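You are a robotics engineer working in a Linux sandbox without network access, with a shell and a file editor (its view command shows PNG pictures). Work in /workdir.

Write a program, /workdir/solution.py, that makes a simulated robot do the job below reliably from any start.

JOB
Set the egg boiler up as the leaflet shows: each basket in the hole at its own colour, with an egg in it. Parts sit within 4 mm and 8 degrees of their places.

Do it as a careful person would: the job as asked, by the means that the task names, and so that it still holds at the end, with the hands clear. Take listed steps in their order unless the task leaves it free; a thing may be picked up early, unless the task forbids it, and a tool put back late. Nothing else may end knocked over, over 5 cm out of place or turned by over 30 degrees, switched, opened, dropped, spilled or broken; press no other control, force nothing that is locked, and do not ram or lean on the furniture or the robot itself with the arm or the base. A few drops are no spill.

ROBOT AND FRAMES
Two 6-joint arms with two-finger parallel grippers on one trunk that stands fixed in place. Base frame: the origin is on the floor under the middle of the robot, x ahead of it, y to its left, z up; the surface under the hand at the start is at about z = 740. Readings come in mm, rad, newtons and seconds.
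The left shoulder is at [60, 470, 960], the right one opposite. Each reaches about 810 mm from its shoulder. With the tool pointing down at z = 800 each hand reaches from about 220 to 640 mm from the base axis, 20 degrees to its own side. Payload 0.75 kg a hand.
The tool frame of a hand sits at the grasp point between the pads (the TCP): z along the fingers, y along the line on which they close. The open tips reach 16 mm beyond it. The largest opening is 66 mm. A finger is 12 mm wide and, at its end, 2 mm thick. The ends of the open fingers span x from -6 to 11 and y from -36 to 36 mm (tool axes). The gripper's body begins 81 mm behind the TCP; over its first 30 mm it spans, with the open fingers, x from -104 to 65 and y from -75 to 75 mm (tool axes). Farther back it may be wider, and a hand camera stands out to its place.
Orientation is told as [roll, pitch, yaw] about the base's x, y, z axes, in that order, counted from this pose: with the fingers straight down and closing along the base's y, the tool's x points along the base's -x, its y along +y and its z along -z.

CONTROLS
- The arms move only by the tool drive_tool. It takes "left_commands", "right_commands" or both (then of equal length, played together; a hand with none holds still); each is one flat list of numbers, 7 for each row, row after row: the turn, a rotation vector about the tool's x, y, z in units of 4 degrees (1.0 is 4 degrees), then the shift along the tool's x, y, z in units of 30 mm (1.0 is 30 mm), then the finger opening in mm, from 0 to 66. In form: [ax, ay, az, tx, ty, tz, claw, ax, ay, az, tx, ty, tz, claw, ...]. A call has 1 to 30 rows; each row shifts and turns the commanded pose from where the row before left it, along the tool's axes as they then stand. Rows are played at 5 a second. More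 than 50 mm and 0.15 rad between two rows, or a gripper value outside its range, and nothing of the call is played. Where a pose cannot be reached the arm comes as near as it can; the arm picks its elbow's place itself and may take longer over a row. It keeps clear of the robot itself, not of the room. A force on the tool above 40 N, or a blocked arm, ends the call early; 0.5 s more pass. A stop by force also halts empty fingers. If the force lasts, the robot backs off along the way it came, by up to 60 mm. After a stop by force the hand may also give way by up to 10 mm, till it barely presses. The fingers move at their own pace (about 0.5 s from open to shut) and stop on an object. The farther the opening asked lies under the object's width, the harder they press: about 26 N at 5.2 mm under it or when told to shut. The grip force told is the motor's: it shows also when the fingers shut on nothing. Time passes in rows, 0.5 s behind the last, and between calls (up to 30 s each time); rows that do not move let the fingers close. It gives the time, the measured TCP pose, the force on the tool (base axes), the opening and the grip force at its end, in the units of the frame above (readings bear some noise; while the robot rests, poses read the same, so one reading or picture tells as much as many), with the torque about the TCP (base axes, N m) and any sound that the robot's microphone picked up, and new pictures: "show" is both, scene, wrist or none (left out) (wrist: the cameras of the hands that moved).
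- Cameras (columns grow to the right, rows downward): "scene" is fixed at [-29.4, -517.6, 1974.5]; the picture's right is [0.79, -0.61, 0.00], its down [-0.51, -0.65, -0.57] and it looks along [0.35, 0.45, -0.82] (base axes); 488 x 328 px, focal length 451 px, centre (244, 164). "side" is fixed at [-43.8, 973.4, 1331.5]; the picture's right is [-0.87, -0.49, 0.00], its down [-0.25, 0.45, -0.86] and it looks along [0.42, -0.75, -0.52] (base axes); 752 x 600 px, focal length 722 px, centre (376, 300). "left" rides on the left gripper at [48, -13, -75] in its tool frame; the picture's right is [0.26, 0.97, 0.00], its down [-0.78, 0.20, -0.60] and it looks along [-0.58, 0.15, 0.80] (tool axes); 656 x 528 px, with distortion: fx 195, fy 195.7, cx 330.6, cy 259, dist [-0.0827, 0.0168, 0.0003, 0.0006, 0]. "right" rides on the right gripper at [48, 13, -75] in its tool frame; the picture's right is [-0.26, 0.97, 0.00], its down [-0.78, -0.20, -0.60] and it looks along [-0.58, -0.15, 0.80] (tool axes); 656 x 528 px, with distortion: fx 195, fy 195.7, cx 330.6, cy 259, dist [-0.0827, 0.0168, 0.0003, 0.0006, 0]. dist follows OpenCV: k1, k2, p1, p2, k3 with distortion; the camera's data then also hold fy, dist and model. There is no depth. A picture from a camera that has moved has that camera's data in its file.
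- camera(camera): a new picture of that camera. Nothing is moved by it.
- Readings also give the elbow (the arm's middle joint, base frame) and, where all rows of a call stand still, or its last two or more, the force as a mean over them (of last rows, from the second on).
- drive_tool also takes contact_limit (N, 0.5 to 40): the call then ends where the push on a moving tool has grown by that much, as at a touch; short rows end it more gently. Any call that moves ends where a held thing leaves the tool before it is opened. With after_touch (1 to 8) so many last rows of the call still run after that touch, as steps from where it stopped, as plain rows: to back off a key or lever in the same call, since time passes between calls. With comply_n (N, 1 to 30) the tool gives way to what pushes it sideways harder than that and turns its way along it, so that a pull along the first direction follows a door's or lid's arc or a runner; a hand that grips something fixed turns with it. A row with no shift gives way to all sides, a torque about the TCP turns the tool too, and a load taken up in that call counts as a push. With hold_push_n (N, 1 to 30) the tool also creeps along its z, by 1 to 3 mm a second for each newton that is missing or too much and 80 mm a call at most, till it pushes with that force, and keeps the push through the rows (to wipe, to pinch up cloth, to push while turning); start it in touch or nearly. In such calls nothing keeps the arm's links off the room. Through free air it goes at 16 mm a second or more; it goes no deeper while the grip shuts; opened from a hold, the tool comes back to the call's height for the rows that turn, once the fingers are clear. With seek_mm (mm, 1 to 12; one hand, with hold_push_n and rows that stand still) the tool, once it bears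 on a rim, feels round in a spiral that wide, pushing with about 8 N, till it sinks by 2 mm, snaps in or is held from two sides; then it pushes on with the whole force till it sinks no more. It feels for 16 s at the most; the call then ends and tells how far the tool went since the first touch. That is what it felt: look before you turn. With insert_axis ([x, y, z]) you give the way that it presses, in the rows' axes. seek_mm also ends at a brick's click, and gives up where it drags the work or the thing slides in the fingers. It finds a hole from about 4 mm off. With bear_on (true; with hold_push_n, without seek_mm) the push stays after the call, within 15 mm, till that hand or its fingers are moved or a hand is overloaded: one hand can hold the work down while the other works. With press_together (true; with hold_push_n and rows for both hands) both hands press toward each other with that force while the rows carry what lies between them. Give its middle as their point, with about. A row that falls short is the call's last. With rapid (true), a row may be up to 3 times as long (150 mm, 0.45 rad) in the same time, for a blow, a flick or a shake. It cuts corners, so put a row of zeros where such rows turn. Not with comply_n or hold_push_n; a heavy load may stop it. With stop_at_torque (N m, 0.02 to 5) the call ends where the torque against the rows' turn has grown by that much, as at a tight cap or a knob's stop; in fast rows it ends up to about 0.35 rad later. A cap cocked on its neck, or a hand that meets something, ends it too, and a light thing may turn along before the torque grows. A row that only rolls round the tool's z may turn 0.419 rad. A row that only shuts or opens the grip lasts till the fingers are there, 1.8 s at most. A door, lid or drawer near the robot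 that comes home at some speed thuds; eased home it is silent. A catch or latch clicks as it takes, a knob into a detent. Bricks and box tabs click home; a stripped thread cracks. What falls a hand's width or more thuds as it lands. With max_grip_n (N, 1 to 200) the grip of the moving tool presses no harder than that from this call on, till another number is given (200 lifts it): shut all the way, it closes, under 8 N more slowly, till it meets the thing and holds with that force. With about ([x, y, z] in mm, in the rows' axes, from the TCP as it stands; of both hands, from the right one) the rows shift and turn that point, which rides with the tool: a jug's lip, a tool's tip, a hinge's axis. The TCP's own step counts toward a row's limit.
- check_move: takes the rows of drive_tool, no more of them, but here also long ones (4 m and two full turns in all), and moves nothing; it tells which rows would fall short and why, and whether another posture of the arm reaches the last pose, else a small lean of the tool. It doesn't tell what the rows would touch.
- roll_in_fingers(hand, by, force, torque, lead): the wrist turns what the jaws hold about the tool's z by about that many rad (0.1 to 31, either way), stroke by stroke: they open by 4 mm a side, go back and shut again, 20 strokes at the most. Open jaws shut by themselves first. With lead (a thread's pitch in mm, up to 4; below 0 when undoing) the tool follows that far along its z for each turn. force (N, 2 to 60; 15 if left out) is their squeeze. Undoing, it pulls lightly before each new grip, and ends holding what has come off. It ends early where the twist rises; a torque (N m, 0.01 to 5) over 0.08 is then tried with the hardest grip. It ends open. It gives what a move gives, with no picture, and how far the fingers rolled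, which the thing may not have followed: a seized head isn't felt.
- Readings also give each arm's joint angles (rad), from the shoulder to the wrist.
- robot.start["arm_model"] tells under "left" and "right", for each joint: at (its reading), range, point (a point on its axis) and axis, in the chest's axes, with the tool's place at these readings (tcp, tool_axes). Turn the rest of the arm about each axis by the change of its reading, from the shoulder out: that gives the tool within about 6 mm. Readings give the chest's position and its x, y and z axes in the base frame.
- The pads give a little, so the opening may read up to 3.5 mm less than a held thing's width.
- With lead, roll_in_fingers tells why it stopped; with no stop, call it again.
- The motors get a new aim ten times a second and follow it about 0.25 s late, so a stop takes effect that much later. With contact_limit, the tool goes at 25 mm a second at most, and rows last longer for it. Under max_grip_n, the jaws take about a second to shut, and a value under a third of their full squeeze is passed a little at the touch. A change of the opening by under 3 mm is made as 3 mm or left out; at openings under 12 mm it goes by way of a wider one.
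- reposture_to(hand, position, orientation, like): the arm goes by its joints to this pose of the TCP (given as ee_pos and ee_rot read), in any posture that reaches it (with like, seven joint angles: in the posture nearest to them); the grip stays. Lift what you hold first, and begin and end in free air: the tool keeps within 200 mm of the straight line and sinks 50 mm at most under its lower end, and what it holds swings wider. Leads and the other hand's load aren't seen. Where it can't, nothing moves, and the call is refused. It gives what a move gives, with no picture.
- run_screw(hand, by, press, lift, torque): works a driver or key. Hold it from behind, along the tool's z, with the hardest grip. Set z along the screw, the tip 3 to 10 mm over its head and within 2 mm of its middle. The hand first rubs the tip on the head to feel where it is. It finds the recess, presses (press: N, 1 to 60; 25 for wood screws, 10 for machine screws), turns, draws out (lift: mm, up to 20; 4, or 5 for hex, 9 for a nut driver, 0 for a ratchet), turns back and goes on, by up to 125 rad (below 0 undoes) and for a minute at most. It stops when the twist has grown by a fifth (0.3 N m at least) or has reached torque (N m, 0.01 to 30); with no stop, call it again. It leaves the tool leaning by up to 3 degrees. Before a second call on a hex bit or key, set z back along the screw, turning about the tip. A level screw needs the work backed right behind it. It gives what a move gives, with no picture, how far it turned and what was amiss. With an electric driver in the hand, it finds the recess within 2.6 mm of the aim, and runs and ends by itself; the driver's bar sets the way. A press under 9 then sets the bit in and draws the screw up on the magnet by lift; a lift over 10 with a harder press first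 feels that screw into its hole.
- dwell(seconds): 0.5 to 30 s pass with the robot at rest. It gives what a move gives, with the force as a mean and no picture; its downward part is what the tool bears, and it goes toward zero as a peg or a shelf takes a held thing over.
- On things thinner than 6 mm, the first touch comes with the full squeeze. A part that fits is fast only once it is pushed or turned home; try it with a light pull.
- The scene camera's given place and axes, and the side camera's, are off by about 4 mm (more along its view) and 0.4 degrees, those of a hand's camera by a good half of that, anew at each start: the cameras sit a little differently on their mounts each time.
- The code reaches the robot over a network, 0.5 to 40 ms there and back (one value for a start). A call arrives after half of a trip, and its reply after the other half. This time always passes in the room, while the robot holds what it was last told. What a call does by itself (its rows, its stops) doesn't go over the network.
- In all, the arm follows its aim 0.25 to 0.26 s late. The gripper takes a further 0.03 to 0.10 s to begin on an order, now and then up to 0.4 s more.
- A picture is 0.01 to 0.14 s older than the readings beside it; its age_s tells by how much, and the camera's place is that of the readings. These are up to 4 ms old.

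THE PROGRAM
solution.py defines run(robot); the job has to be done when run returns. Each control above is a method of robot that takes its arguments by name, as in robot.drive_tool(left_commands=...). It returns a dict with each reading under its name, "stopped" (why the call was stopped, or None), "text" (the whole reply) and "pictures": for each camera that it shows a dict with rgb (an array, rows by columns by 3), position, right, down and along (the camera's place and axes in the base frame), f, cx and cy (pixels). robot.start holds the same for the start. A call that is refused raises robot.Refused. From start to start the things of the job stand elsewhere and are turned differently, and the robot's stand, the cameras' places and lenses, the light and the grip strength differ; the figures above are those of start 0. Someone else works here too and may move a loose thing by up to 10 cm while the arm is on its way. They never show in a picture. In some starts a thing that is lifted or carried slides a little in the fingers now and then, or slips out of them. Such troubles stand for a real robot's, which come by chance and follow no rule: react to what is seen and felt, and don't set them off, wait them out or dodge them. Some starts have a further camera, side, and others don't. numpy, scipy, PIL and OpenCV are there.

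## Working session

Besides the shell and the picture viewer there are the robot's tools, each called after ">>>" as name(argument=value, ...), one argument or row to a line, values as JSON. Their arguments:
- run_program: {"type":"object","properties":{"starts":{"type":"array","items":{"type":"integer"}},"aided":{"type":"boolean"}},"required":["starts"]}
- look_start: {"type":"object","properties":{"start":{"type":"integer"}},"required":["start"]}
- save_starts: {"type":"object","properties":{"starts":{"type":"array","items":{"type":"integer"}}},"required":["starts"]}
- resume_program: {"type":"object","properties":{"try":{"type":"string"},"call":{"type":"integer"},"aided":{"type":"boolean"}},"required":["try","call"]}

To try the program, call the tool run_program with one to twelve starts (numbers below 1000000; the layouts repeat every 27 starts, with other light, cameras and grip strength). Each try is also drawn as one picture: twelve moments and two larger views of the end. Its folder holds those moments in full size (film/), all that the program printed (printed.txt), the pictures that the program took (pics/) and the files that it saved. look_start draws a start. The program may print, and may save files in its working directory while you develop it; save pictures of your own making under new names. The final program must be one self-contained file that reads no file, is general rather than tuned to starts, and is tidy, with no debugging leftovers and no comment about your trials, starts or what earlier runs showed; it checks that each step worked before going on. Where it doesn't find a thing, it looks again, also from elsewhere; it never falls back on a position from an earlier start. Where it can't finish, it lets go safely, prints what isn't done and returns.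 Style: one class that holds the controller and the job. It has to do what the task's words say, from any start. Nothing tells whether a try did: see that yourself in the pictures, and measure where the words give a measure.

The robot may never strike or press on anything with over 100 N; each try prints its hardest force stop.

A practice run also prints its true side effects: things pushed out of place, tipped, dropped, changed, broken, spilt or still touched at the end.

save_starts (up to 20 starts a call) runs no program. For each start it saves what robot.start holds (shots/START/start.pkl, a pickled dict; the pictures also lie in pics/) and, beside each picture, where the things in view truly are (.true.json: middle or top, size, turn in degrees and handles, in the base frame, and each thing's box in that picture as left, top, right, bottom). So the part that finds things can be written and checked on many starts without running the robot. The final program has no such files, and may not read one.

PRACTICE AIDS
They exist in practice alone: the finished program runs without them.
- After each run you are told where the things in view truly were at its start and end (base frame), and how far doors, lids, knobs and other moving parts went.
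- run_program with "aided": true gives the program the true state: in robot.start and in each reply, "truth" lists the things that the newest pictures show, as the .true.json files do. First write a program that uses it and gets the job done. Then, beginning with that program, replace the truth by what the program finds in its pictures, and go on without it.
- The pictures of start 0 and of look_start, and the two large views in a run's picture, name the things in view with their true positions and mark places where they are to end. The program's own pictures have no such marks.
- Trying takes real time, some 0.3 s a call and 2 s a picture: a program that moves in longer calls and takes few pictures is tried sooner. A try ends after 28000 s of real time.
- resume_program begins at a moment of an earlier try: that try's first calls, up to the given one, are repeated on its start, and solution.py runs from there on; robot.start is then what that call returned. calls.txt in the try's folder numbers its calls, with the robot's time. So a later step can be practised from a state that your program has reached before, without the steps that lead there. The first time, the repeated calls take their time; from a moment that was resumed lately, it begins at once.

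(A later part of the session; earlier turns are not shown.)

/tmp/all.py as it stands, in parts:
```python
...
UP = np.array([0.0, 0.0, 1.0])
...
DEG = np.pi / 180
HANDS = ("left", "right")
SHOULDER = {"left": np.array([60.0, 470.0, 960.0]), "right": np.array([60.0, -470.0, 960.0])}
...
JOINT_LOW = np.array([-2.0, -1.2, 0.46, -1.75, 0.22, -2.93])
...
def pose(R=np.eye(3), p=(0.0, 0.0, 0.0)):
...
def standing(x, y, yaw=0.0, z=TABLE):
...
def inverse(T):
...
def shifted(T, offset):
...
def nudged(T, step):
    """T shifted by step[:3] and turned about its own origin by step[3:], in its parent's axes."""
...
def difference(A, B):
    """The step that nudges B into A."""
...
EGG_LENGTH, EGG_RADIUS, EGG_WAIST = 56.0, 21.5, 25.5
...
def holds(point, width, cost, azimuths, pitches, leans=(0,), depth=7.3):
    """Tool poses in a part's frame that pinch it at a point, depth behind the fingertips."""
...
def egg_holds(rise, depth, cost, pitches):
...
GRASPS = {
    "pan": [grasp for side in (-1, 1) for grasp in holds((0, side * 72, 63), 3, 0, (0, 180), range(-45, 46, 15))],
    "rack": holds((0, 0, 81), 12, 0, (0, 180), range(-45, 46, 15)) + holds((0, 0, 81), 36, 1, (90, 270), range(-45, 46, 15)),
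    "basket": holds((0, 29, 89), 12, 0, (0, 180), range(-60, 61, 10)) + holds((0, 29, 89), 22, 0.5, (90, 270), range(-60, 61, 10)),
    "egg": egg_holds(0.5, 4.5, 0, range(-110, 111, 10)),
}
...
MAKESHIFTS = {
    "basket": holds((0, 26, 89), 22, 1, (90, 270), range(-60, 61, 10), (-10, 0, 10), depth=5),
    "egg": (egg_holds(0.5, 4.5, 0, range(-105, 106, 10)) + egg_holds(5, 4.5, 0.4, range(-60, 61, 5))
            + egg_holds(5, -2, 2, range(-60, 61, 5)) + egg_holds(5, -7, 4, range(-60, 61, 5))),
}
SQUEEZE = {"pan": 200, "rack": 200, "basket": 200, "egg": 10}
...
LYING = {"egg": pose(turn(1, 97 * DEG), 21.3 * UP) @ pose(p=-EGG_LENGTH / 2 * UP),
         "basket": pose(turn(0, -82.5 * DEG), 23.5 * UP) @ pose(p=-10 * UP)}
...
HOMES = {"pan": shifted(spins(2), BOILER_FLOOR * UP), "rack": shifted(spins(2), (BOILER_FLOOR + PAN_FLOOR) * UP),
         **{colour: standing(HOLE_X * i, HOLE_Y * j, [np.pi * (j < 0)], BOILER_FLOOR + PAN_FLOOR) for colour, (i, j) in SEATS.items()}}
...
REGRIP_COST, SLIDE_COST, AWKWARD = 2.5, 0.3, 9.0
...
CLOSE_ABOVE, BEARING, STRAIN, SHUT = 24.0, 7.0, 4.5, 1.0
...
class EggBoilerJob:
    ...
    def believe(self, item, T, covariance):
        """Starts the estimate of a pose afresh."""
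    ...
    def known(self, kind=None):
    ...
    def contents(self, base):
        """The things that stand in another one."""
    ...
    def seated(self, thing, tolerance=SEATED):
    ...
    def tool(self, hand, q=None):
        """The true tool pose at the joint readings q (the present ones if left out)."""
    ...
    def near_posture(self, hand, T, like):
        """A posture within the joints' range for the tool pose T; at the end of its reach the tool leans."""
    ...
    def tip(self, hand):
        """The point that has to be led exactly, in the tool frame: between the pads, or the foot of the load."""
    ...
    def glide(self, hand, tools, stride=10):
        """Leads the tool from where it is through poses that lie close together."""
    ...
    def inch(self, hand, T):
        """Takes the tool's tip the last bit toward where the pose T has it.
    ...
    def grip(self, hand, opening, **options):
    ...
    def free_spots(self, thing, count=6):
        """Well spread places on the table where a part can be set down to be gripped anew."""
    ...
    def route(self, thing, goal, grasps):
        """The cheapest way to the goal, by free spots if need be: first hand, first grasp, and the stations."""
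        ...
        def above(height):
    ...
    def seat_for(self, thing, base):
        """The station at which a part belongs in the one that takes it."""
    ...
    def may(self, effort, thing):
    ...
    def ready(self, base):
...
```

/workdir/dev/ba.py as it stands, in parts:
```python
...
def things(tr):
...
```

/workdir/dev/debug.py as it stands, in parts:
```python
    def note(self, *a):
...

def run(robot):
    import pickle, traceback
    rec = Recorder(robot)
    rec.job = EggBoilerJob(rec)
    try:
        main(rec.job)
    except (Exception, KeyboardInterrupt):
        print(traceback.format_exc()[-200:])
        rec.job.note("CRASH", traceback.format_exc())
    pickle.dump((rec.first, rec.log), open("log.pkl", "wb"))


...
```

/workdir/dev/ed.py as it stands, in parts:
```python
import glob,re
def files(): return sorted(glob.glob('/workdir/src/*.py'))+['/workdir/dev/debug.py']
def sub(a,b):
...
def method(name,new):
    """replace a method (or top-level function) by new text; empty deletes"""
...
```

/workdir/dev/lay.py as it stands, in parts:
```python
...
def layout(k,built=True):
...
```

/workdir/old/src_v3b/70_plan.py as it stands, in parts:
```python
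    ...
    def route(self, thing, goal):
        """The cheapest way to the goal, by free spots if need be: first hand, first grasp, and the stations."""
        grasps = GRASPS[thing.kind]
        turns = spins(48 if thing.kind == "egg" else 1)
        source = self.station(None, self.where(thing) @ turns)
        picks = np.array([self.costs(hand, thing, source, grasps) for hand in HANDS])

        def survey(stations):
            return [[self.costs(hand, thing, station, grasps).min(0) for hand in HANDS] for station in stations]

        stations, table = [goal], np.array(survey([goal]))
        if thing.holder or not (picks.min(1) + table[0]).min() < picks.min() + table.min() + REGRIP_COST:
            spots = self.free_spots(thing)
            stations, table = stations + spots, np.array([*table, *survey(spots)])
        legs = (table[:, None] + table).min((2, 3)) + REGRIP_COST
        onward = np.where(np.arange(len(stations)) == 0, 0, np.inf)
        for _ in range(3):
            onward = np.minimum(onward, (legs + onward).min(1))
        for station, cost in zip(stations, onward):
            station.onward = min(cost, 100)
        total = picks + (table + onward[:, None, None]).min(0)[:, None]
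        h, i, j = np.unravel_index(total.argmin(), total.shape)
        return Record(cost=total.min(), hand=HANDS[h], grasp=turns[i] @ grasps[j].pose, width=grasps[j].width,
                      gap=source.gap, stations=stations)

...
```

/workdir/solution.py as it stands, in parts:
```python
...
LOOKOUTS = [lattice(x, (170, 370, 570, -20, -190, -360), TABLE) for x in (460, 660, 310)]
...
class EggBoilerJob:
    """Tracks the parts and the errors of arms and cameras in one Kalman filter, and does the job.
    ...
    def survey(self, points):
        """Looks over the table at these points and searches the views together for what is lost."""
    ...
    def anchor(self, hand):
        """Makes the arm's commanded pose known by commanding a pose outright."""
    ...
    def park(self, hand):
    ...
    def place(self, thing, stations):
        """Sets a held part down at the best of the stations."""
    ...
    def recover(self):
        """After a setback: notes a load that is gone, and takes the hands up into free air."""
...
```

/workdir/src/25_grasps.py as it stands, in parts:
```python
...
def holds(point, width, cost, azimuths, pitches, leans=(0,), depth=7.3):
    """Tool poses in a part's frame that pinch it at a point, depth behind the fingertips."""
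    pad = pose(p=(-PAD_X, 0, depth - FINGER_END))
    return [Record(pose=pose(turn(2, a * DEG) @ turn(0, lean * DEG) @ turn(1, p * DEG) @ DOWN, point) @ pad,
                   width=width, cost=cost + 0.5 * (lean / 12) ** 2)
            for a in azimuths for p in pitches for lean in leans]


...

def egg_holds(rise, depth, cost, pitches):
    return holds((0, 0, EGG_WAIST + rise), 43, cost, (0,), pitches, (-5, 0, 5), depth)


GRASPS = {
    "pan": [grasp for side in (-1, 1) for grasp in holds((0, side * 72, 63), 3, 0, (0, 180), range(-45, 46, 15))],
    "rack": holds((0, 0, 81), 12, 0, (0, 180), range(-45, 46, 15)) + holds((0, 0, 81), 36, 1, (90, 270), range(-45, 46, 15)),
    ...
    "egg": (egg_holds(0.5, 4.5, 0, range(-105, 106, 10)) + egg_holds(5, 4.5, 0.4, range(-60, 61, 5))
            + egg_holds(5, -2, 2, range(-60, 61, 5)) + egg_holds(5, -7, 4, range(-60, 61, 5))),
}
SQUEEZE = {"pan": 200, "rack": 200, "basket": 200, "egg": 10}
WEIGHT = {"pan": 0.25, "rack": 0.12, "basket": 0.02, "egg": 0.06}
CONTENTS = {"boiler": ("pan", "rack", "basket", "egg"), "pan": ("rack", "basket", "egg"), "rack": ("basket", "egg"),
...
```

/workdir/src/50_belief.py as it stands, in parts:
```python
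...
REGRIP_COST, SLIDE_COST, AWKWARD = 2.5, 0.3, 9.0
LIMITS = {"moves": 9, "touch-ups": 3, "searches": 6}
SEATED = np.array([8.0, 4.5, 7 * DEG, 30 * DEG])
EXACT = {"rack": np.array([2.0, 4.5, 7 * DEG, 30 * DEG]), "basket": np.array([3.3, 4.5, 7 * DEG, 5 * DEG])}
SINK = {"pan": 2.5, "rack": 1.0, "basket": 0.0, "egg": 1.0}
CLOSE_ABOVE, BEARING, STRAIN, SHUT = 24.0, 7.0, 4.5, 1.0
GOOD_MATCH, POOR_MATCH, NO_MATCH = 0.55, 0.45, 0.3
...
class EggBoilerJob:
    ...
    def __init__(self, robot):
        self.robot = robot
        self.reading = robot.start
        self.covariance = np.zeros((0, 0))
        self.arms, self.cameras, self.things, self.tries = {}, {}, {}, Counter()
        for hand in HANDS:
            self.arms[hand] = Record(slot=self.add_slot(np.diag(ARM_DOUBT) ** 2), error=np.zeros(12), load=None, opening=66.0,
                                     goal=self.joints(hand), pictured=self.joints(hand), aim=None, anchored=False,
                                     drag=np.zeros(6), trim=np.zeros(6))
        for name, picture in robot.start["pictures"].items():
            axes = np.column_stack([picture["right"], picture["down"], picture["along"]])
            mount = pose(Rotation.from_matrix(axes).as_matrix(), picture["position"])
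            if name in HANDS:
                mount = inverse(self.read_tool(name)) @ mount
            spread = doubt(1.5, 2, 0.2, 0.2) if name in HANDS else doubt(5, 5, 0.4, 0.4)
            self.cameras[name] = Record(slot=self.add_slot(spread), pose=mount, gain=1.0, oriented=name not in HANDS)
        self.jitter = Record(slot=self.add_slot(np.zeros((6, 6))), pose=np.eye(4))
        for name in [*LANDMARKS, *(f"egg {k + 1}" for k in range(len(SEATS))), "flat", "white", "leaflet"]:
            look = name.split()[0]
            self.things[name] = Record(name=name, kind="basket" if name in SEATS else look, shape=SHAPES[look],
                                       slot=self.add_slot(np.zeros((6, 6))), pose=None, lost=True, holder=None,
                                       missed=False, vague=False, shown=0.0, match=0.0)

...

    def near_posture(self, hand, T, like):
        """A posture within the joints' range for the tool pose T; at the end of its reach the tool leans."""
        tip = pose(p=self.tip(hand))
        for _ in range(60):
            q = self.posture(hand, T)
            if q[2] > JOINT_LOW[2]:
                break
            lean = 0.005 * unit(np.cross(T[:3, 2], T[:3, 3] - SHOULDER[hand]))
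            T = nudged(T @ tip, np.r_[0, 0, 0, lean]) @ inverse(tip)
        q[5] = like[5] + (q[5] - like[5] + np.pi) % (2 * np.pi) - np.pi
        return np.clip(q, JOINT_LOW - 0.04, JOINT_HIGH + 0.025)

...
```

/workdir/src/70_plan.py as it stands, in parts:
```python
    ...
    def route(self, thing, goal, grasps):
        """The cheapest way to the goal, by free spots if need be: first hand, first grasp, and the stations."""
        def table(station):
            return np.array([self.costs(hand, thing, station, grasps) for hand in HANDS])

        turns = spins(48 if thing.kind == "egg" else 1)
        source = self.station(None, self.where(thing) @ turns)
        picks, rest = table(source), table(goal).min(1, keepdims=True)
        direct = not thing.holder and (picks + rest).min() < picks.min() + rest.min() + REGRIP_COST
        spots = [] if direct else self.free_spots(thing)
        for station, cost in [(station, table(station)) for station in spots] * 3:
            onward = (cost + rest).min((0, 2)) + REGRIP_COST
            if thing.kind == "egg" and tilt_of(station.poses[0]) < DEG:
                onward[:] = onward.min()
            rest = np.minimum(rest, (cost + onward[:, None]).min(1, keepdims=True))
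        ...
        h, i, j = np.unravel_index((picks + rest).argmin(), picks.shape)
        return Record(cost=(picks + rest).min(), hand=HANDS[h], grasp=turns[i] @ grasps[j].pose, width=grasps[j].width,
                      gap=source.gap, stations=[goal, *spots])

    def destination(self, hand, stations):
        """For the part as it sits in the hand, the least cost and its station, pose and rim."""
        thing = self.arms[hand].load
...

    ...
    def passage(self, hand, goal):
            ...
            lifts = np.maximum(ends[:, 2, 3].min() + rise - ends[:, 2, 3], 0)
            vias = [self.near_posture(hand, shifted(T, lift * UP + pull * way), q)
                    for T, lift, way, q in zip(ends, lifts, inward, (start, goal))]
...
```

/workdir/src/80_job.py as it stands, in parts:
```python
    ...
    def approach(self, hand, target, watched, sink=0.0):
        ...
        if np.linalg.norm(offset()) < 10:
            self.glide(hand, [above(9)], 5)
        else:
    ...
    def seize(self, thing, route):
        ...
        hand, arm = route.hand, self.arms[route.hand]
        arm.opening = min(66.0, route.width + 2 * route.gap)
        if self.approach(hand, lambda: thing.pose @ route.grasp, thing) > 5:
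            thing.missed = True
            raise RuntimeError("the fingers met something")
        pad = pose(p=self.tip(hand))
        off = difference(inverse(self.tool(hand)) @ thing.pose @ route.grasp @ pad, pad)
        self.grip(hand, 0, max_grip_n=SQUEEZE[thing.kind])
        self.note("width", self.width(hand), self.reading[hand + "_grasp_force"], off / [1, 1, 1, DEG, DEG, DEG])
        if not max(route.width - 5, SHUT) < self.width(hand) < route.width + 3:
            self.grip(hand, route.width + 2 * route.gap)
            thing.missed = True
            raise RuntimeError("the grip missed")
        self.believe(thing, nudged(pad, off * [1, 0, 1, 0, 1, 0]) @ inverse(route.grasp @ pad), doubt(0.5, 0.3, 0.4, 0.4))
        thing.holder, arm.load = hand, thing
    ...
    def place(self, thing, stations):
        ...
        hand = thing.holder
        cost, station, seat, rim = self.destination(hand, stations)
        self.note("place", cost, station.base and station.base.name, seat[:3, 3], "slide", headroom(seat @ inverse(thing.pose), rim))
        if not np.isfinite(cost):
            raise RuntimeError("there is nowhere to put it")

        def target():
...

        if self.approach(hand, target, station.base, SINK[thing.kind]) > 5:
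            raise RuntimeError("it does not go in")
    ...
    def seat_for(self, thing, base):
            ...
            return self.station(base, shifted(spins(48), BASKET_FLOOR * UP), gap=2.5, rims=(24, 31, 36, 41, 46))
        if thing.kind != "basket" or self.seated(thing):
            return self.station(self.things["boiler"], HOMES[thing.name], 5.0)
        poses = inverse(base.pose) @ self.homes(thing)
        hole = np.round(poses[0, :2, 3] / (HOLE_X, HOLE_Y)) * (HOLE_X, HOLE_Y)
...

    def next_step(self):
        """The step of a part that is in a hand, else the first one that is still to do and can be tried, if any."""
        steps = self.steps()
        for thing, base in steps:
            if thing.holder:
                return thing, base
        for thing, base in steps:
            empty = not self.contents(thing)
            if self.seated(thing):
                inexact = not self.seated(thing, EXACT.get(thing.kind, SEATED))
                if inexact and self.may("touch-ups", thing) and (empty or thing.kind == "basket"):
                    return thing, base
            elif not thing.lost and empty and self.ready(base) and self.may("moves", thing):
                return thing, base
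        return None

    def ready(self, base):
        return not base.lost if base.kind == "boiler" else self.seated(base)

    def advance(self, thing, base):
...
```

```bash
cd /workdir/dev && cat > /tmp/e.py <<'E'
import sys;sys.path.insert(0,'/workdir/dev')
from ed import *
sub('''def egg_holds(rise, depth, cost, pitches):
    return holds((0, 0, EGG_WAIST + rise), 43, cost, (0,), pitches, (-5, 0, 5), depth)
''','''def egg_holds(rise, depth, cost, pitches, leans=(-5, 0, 5)):
    width = round(2 * np.hypot(EGG_RADIUS * np.cos(leans[0] * DEG), EGG_LENGTH / 2 * np.sin(leans[0] * DEG)))
    return holds((0, 0, EGG_WAIST + rise), width, cost, (0,), pitches, leans, depth)
''')
sub('''            + egg_holds(5, -2, 2, range(-60, 61, 5)) + egg_holds(5, -7, 4, range(-60, 61, 5))),
''','''            + egg_holds(5, -2, 2, range(-60, 61, 5)) + egg_holds(5, -7, 4, range(-60, 61, 5))
            + egg_holds(0.5, 4.5, 0.3, range(120, 241, 10)) + egg_holds(0.5, -4, 3, range(0, 360, 10), (0,))
            + [grasp for lean in (15, 30, 50, 75) for grasp in egg_holds(1.5, 6, 0.5, range(0, 360, 12), (-lean, lean))]),
''')
sub('''cost=cost + 0.5 * (lean / 12) ** 2)''','''cost=cost + min(0.5 * (lean / 12) ** 2, 1))''')
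sub('''holds((0, side * 72, 63), 3, 0, (0, 180), range(-45, 46, 15))]''','''holds((0, side * 71.5, 63), 3, 0, (0, 180), range(-45, 46, 15), depth=15)]''')
sub('''        direct = not thing.holder and (picks + rest).min() < picks.min() + rest.min() + REGRIP_COST
        spots = [] if direct else self.free_spots(thing)
''','''        spots = self.free_spots(thing)
''')
sub('''hand=HANDS[h], grasp=turns[i] @ grasps[j].pose, width=grasps[j].width,
                      gap=source.gap, stations=[goal, *spots])''','''hand=HANDS[h], spin=turns[i], grasp=grasps[j].pose,
                      width=grasps[j].width, gap=source.gap, stations=[goal, *spots])''')
method('destination','''
    def destination(self, thing, stations):
        """The best station, pose and rim for a part as it sits in the hand; failing all, where it came from."""
        grasp = Record(pose=inverse(thing.pose), width=self.width(thing.holder), cost=0)
        options = [(1000, self.station(None, thing.source[None]), thing.source, -np.inf)]
        for station in stations:
            costs = self.costs(thing.holder, thing, station, [grasp])[:, 0] + station.onward
            options += [(cost, station, T, rim) for cost, T, rim in zip(costs, station.poses, station.rims)]
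        return min(options, key=lambda option: option[0])
''')
sub('''self.destination(hand, stations)''','''self.destination(thing, stations)''')
sub('''        if not np.isfinite(cost):
            raise RuntimeError("there is nowhere to put it")
''','')
sub('''missed=False, vague=False, shown=0.0, match=0.0)''','''source=None, missed=False, vague=False, shown=0.0, match=0.0)''')
sub('''        arm.opening = min(66.0, route.width + 2 * route.gap)
''','''        arm.opening, thing.pose = min(66.0, route.width + 2 * route.gap), thing.pose @ route.spin
''')
sub('''        pad = pose(p=self.tip(hand))
        off = difference(inverse(self.tool(hand)) @ thing.pose @ route.grasp @ pad, pad)
        self.grip(hand, 0, max_grip_n=SQUEEZE[thing.kind])
''','''        self.grip(hand, 0, max_grip_n=SQUEEZE[thing.kind])
        if self.width(hand) > route.width + 1:
            self.inch(hand, shifted(self.tool(hand), 4 * UP))
        pad = pose(p=self.tip(hand))
        off = difference(inverse(self.tool(hand)) @ thing.pose @ route.grasp @ pad, pad)
''')
sub('''        self.believe(thing, nudged(pad, off''','''        thing.source = thing.pose
        self.believe(thing, nudged(pad, off''')
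sub('''if not max(route.width - 5, SHUT) < self.width(hand) < route.width + 3:''','''if not max(min(route.width, 2 * EGG_RADIUS) - 7, SHUT) < self.width(hand) < route.width + 3:''')
sub('''SINK[thing.kind]) > 5:''','''SINK[thing.kind]) > LEEWAY[thing.kind]:''')
sub('''CLOSE_ABOVE, BEARING''','''LEEWAY = {"pan": 12.0, "rack": 9.0, "basket": 8.0, "egg": 6.0}
CLOSE_ABOVE, BEARING''')
sub('''        if thing.kind != "basket" or self.seated(thing):
            return self.station(self.things["boiler"], HOMES[thing.name], 5.0)
''','''        if thing.kind != "basket" or self.seated(thing):
            return self.station(self.things["boiler"], HOMES[thing.name], gap=5.0, rims=(72,))
''')
sub('''    def near_posture(self, hand, T, like):
        """A posture within the joints' range for the tool pose T; at the end of its reach the tool leans."""''',
'''    def near_posture(self, hand, T, like, elbow=JOINT_LOW[2]):
        """A posture within the joints' range for the tool pose T. The tool leans rather than straighten the elbow further."""''')
sub('''            if q[2] > JOINT_LOW[2]:''','''            if q[2] > elbow:''')
sub('''shifted(T, lift * UP + pull * way), q)''','''shifted(T, lift * UP + pull * way), q, elbow=0.72)''')
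sub('''self.glide(hand, [above(9)], 5)''','''self.glide(hand, [above(4 if arm.load is self.things["rack"] else 9)], 5)''')
sub('''LIMITS = {"moves": 9, "touch-ups": 3, "searches": 6}
SEATED = np.array([8.0, 4.5, 7 * DEG, 30 * DEG])
EXACT = {"rack": np.array([2.0, 4.5, 7 * DEG, 30 * DEG]), "basket": np.array([3.3, 4.5, 7 * DEG, 5 * DEG])}
''','''LIMITS = {"moves": 9, "touch-ups": 5, "searches": 6}
# Tolerances across, in height, in tilt and in turn: to go on from a part, to leave it alone for now, and to leave it for good.
SEATED = np.array([8.0, 4.5, 7 * DEG, 30 * DEG])
NEAT = {"rack": (2.0, *SEATED[1:]), "basket": (3.3, *SEATED[1:3], 6 * DEG)}
FINAL = {"rack": (3.2, *SEATED[1:]), "basket": (2.8, *SEATED[1:3], 5.5 * DEG)}
''')
method('next_step','''
    def next_step(self):
        """The step of a part that is in a hand, else the first one that is still to do and can be tried, if any."""
        steps = self.steps()
        for thing, base in steps:
            if thing.holder:
                return thing, base
        for thing, base in steps:
            if self.seated(thing):
                due = not self.seated(thing, NEAT.get(thing.kind, SEATED)) and self.tries["touch-ups", thing.name] < 2
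            else:
                due = not thing.lost and self.ready(base) and self.may("moves", thing)
            if due and not self.contents(thing):
                return thing, base
        for thing, base in steps:
            if self.seated(thing) and not self.seated(thing, FINAL.get(thing.kind, SEATED)) and self.may("touch-ups", thing):
                return thing, base
        return None
''')
E
python3 /tmp/e.py; cat > ly.py <<'E'
from lay import *
# random lying eggs at the layouts' egg places: share without a route
rng=np.random.default_rng(int(sys.argv[2]))
for k in eval(sys.argv[1]):
    j=layout(k);eggs=[t for t in j.tr if t['name']=='brown egg'];out=[]
    for e,t in zip(j.known('egg'),eggs):
        if t['tilt']<70: continue
        d=min(np.linalg.norm((e.pose[:3,3]-SHOULDER[h])[:2]) for h in HANDS);out.append('(%d,%d)d%d'%(*t['centre'][:2],d))
        for yaw in range(0,360,45):
            e.pose=standing(*t['centre'][:2],(yaw+rng.uniform(0,45))*DEG)@LYING['egg'];S=j.seat_for(e,j.things['yellow'])
            c=j.route(e,S,GRASPS['egg']).cost;t0=time.time()
            out.append('%.0f'%c)
            if c>AWKWARD: r=j.route(e,S,GRASPS['egg']+MAKESHIFTS['egg']);out[-1]+='>%.0f/w%d'%(r.cost,r.width);tt=time.time()-t0
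    print(k,*out,flush=True)
print(tt)
E
export OMP_NUM_THREADS=1 OPENBLAS_NUM_THREADS=1; python3 ly.py "(22,5,6,11)" 0 > /tmp/f1.txt 2>&1 & python3 ly.py "(15,16,18,23)" 1 > /tmp/f2.txt 2>&1; wait; cat /tmp/f1.txt /tmp/f2.txt
```

```text
Still running in the background as job /tmp/bash_jobs.1000/81c9291ea9fd (pid 6317).
```

```bash
cat /tmp/f1.txt /tmp/f2.txt
```

```text
22 (646,78)d705 13>11/w43 16>11/w55 12>10/w43 7 13>11/w43 13>12/w43 inf>12/w43 inf>11/w43 (658,-59)d725 inf>12/w43 23>14/w47 22>11/w55 inf>11/w55 7 7 22>12/w55 18>13/w55
5
6 (612,-287)d581 9>7/w43 9>7/w43 7 6 7 6 7 9>7/w43
11 (613,-178)d625 10>9/w43 10>8/w43 7 6 7 7 8 10>8/w43
27.90146017074585
15 (544,0)d674 13>12/w51 11>9/w43 11>9/w43 13>11/w55 14>12/w43 7 11>10/w43 12>11/w43
16 (488,116)d555 9>7/w43 9>7/w43 9>7/w43 8 6 7 9>7/w43 9>8/w43
18 (442,95)d535 9>7/w43 9>7/w43 7 7 6 7 7 9>7/w43 (430,-12)d588 7 6 7 6 6 6 6 7 (442,-127)d513 9>8/w43 7 7 6 6 6 6 6
```

```bash
cd /workdir/dev && cat > /tmp/e.py <<'E'
import sys;sys.path.insert(0,'/workdir/dev')
from ed import *
method('run','''
    def prepare(self):
        for hand in HANDS:
            self.anchor(hand)
        self.survey(LOOKOUTS[0])

    def finish(self):
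        """Sets down what is still held and takes the hands away."""
        for hand, arm in self.arms.items():
            if arm.load:
                self.place(arm.load, self.free_spots(arm.load))
            self.park(hand)

    def persist(self, stage, attempts):
        """Does a stage of the job, and takes it up again after each setback."""
        for _ in range(attempts):
            try:
                self.recover()
                return stage()
            except (RuntimeError, ValueError, self.robot.Refused) as setback:
                self.note("SETBACK", setback)
                if isinstance(setback, ValueError): self.note("CRASH", __import__("traceback").format_exc())  # DEBUG
                print(f"Setback: {setback}")  # CLEAN

    def run(self):
        self.persist(self.prepare, 3)
        self.persist(self.work, 60)
        self.persist(self.finish, 5)
        for thing, base in self.steps():
            if not self.seated(thing, ASKED):
                print(f"Not done: {thing.name} is not in its place in {base.name}.")
''')
sub('''# Tolerances across, in height, in tilt and in turn: to go on from a part, to leave it alone for now, and to leave it for good.
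''','''# Tolerances across, in height, in tilt and in turn: of the job, to build on a part, to leave it for now and for good.
ASKED = np.array([4.0, 4.0, 8 * DEG, 8 * DEG])
''')
E
python3 /tmp/e.py; cat > ../build.sh <<'E'
#!/bin/sh
# debug build; ./build.sh clean makes the final program
cd /workdir
if [ "$1" = clean ]; then python3 dev/clean.py; else cat src/*.py dev/debug.py $1 | grep -v '# CLEAN$' > solution.py; fi
python3 -m py_compile solution.py
E
cat > clean.py <<'E'
import glob,re
s=''.join(open(f).read() for f in sorted(glob.glob('/workdir/src/*.py')))
lines=[l.replace('  # CLEAN','') for l in s.split('\n') if not re.match(r'\s*self\.note(_hop|_view)?\(',l) and not l.endswith('# DEBUG')]
open('/workdir/solution.py','w').write('\n'.join(lines).rstrip('\n')+'\n\n\ndef run(robot):\n    EggBoilerJob(robot).run()\n')
E
cd .. && ./build.sh clean && grep -c note solution.py; wc -l solution.py; ./build.sh; cat /tmp/f2.txt | tail -2
```

```text
1
1615 solution.py
23 (409,5)d581 9>7/w43 9>7/w43 8 7 7 7 6 9>7/w43
27.245321035385132
```

>>> resume_program(
  try="010_start55",
  call=660,
  aided=true,
)

```text
start 55: the program ran to its end; ended at 2112 s after 857 calls; force stops 0; side effects: none; picture: runs/013_start55/film.png
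truly, at the start (base frame, mm): egg boiler middle [497.0, 160.0, 774.0], turned 87.0 degrees; water pan middle [514.0, 473.0, 775.0], turned -97.0 degrees; basket rack middle [318.0, 446.0, 786.0], turned -82.0 degrees; egg basket middle [277.0, -111.0, 791.0], turned -169.0 degrees; egg basket middle [366.0, -161.0, 791.0], turned 140.0 degrees; egg basket middle [322.0, 243.0, 791.0], turned -67.0 degrees; egg basket middle [334.0, -277.0, 791.0], turned -40.0 degrees; egg basket middle [335.0, 138.0, 791.0], turned -72.0 degrees; egg basket middle [279.0, 50.0, 791.0], turned -11.0 degrees; brown egg middle [467.0, -74.0, 772.0], turned -90.0 degrees; brown egg middle [467.0, -140.0, 772.0], turned -90.0 degrees; brown egg middle [437.0, -297.0, 768.0], turned -7.0 degrees; brown egg middle [618.0, -92.0, 768.0], turned -160.0 degrees; brown egg middle [533.0, -140.0, 772.0], turned -90.0 degrees; brown egg middle [632.0, -236.0, 768.0], turned 161.0 degrees; egg flat middle [500.0, -140.0, 749.0], turned -90.0 degrees
truly, at the end (base frame, mm): egg boiler middle [497.0, 160.0, 774.0], turned 87.0 degrees; water pan middle [498.0, 159.0, 795.0], turned -93.0 degrees; basket rack middle [497.0, 159.0, 810.0], turned 86.0 degrees; egg basket middle [454.0, 99.0, 815.0], turned 86.0 degrees; egg basket middle [459.0, 161.0, 815.0], turned 85.0 degrees; egg basket middle [462.0, 224.0, 815.0], turned 88.0 degrees; egg basket middle [531.0, 94.0, 815.0], turned -94.0 degrees; egg basket middle [536.0, 157.0, 815.0], turned -93.0 degrees; egg basket middle [541.0, 219.0, 815.0], turned -95.0 degrees; brown egg middle [459.0, 100.0, 796.0], turned 46.0 degrees; brown egg middle [468.0, 224.0, 796.0], turned 26.0 degrees; brown egg middle [464.0, 161.0, 796.0],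 turned 75.0 degrees; brown egg middle [536.0, 220.0, 796.0], turned 65.0 degrees; brown egg middle [527.0, 95.0, 796.0], turned -135.0 degrees; brown egg middle [531.0, 158.0, 796.0], turned 19.0 degrees
```

```bash
cd /workdir/dev && export OMP_NUM_THREADS=1 OPENBLAS_NUM_THREADS=1; python3 sum.py 013 55 | cut -c1-200 | sed 's/ rev(.*//' ; python3 fin.py 013 55; grep -h "found green" ../runs/013_start55/notes.txt
```

```text
== 55 calls 853 t 2107 SEEK@17(pan False 0.00 0.00) SEEK@47(rack False 22.83 0.18) SEEK@62(red False 48.79 0.21) SEEK@68(green True 0.00 0.00) 
 83 yellow>rac L12 c0 P ok(3.6,1) 
 123 red>rac L12 c0 P ok(1.0,0) 
 155 green>rac L22 c6 P ok(1.1,2) 
 193 blue>rac R12 c4 slid@211(-0,2,4) T 
 228 blue>rac L12 c1 P ok(1.1,0) 
 265 white>rac L12 c0 P ok(1.6,0) 
 306 purple>rac L12 c0 slid@323(0,0,4) P ok(2.2,1) 
 344 e1>red R43 c7 b@355(-2,-2,-3|-5) T 
 380 e1>red L43 c3 P ok(1.6,0) 
 423 e2>gre R43 c6 T 
 459 e2>gre L43 c3 b@471(-0,1,-3|-2) P SETB@492(green does not show as expected) SEEK@496(green False 27.70 0.30) 
 504 e2>gre L43 c3 P ok(1.6,0) 
 528 e5>blu R43 c7 T 
 565 e5>blu L43 c3 P ok(0.8,0) 
 607 e6>pur R43 c8 T 
 646 e6>pur L43 c4 P ok(1.8,0) 
 687 e3>yel R43 c5 T 
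 728 e3>yel L43 c2 P ok(2.6,0) 
 770 e4>whi R43 c5 T 
 807 e4>whi L43 c2 P ok(1.0,0)
55 14 pan 1.4mm y0 t0 z0 | rack 1.0mm y1 t0 z0 | basket 2.6mm y2 t0 z0 | egg 2.1mm y0 t3 z0 |
[70 1075] found green [394.7 512.8 760.8] -8.71 82.27 29.92 0.81
[155 1183] found green [395.9 512.6 763.5] -9.72 82.80 177.45 0.77
[504 1639] found green [463.8 214.2 763.5] 87.50 0.42 114.86 0.79
```

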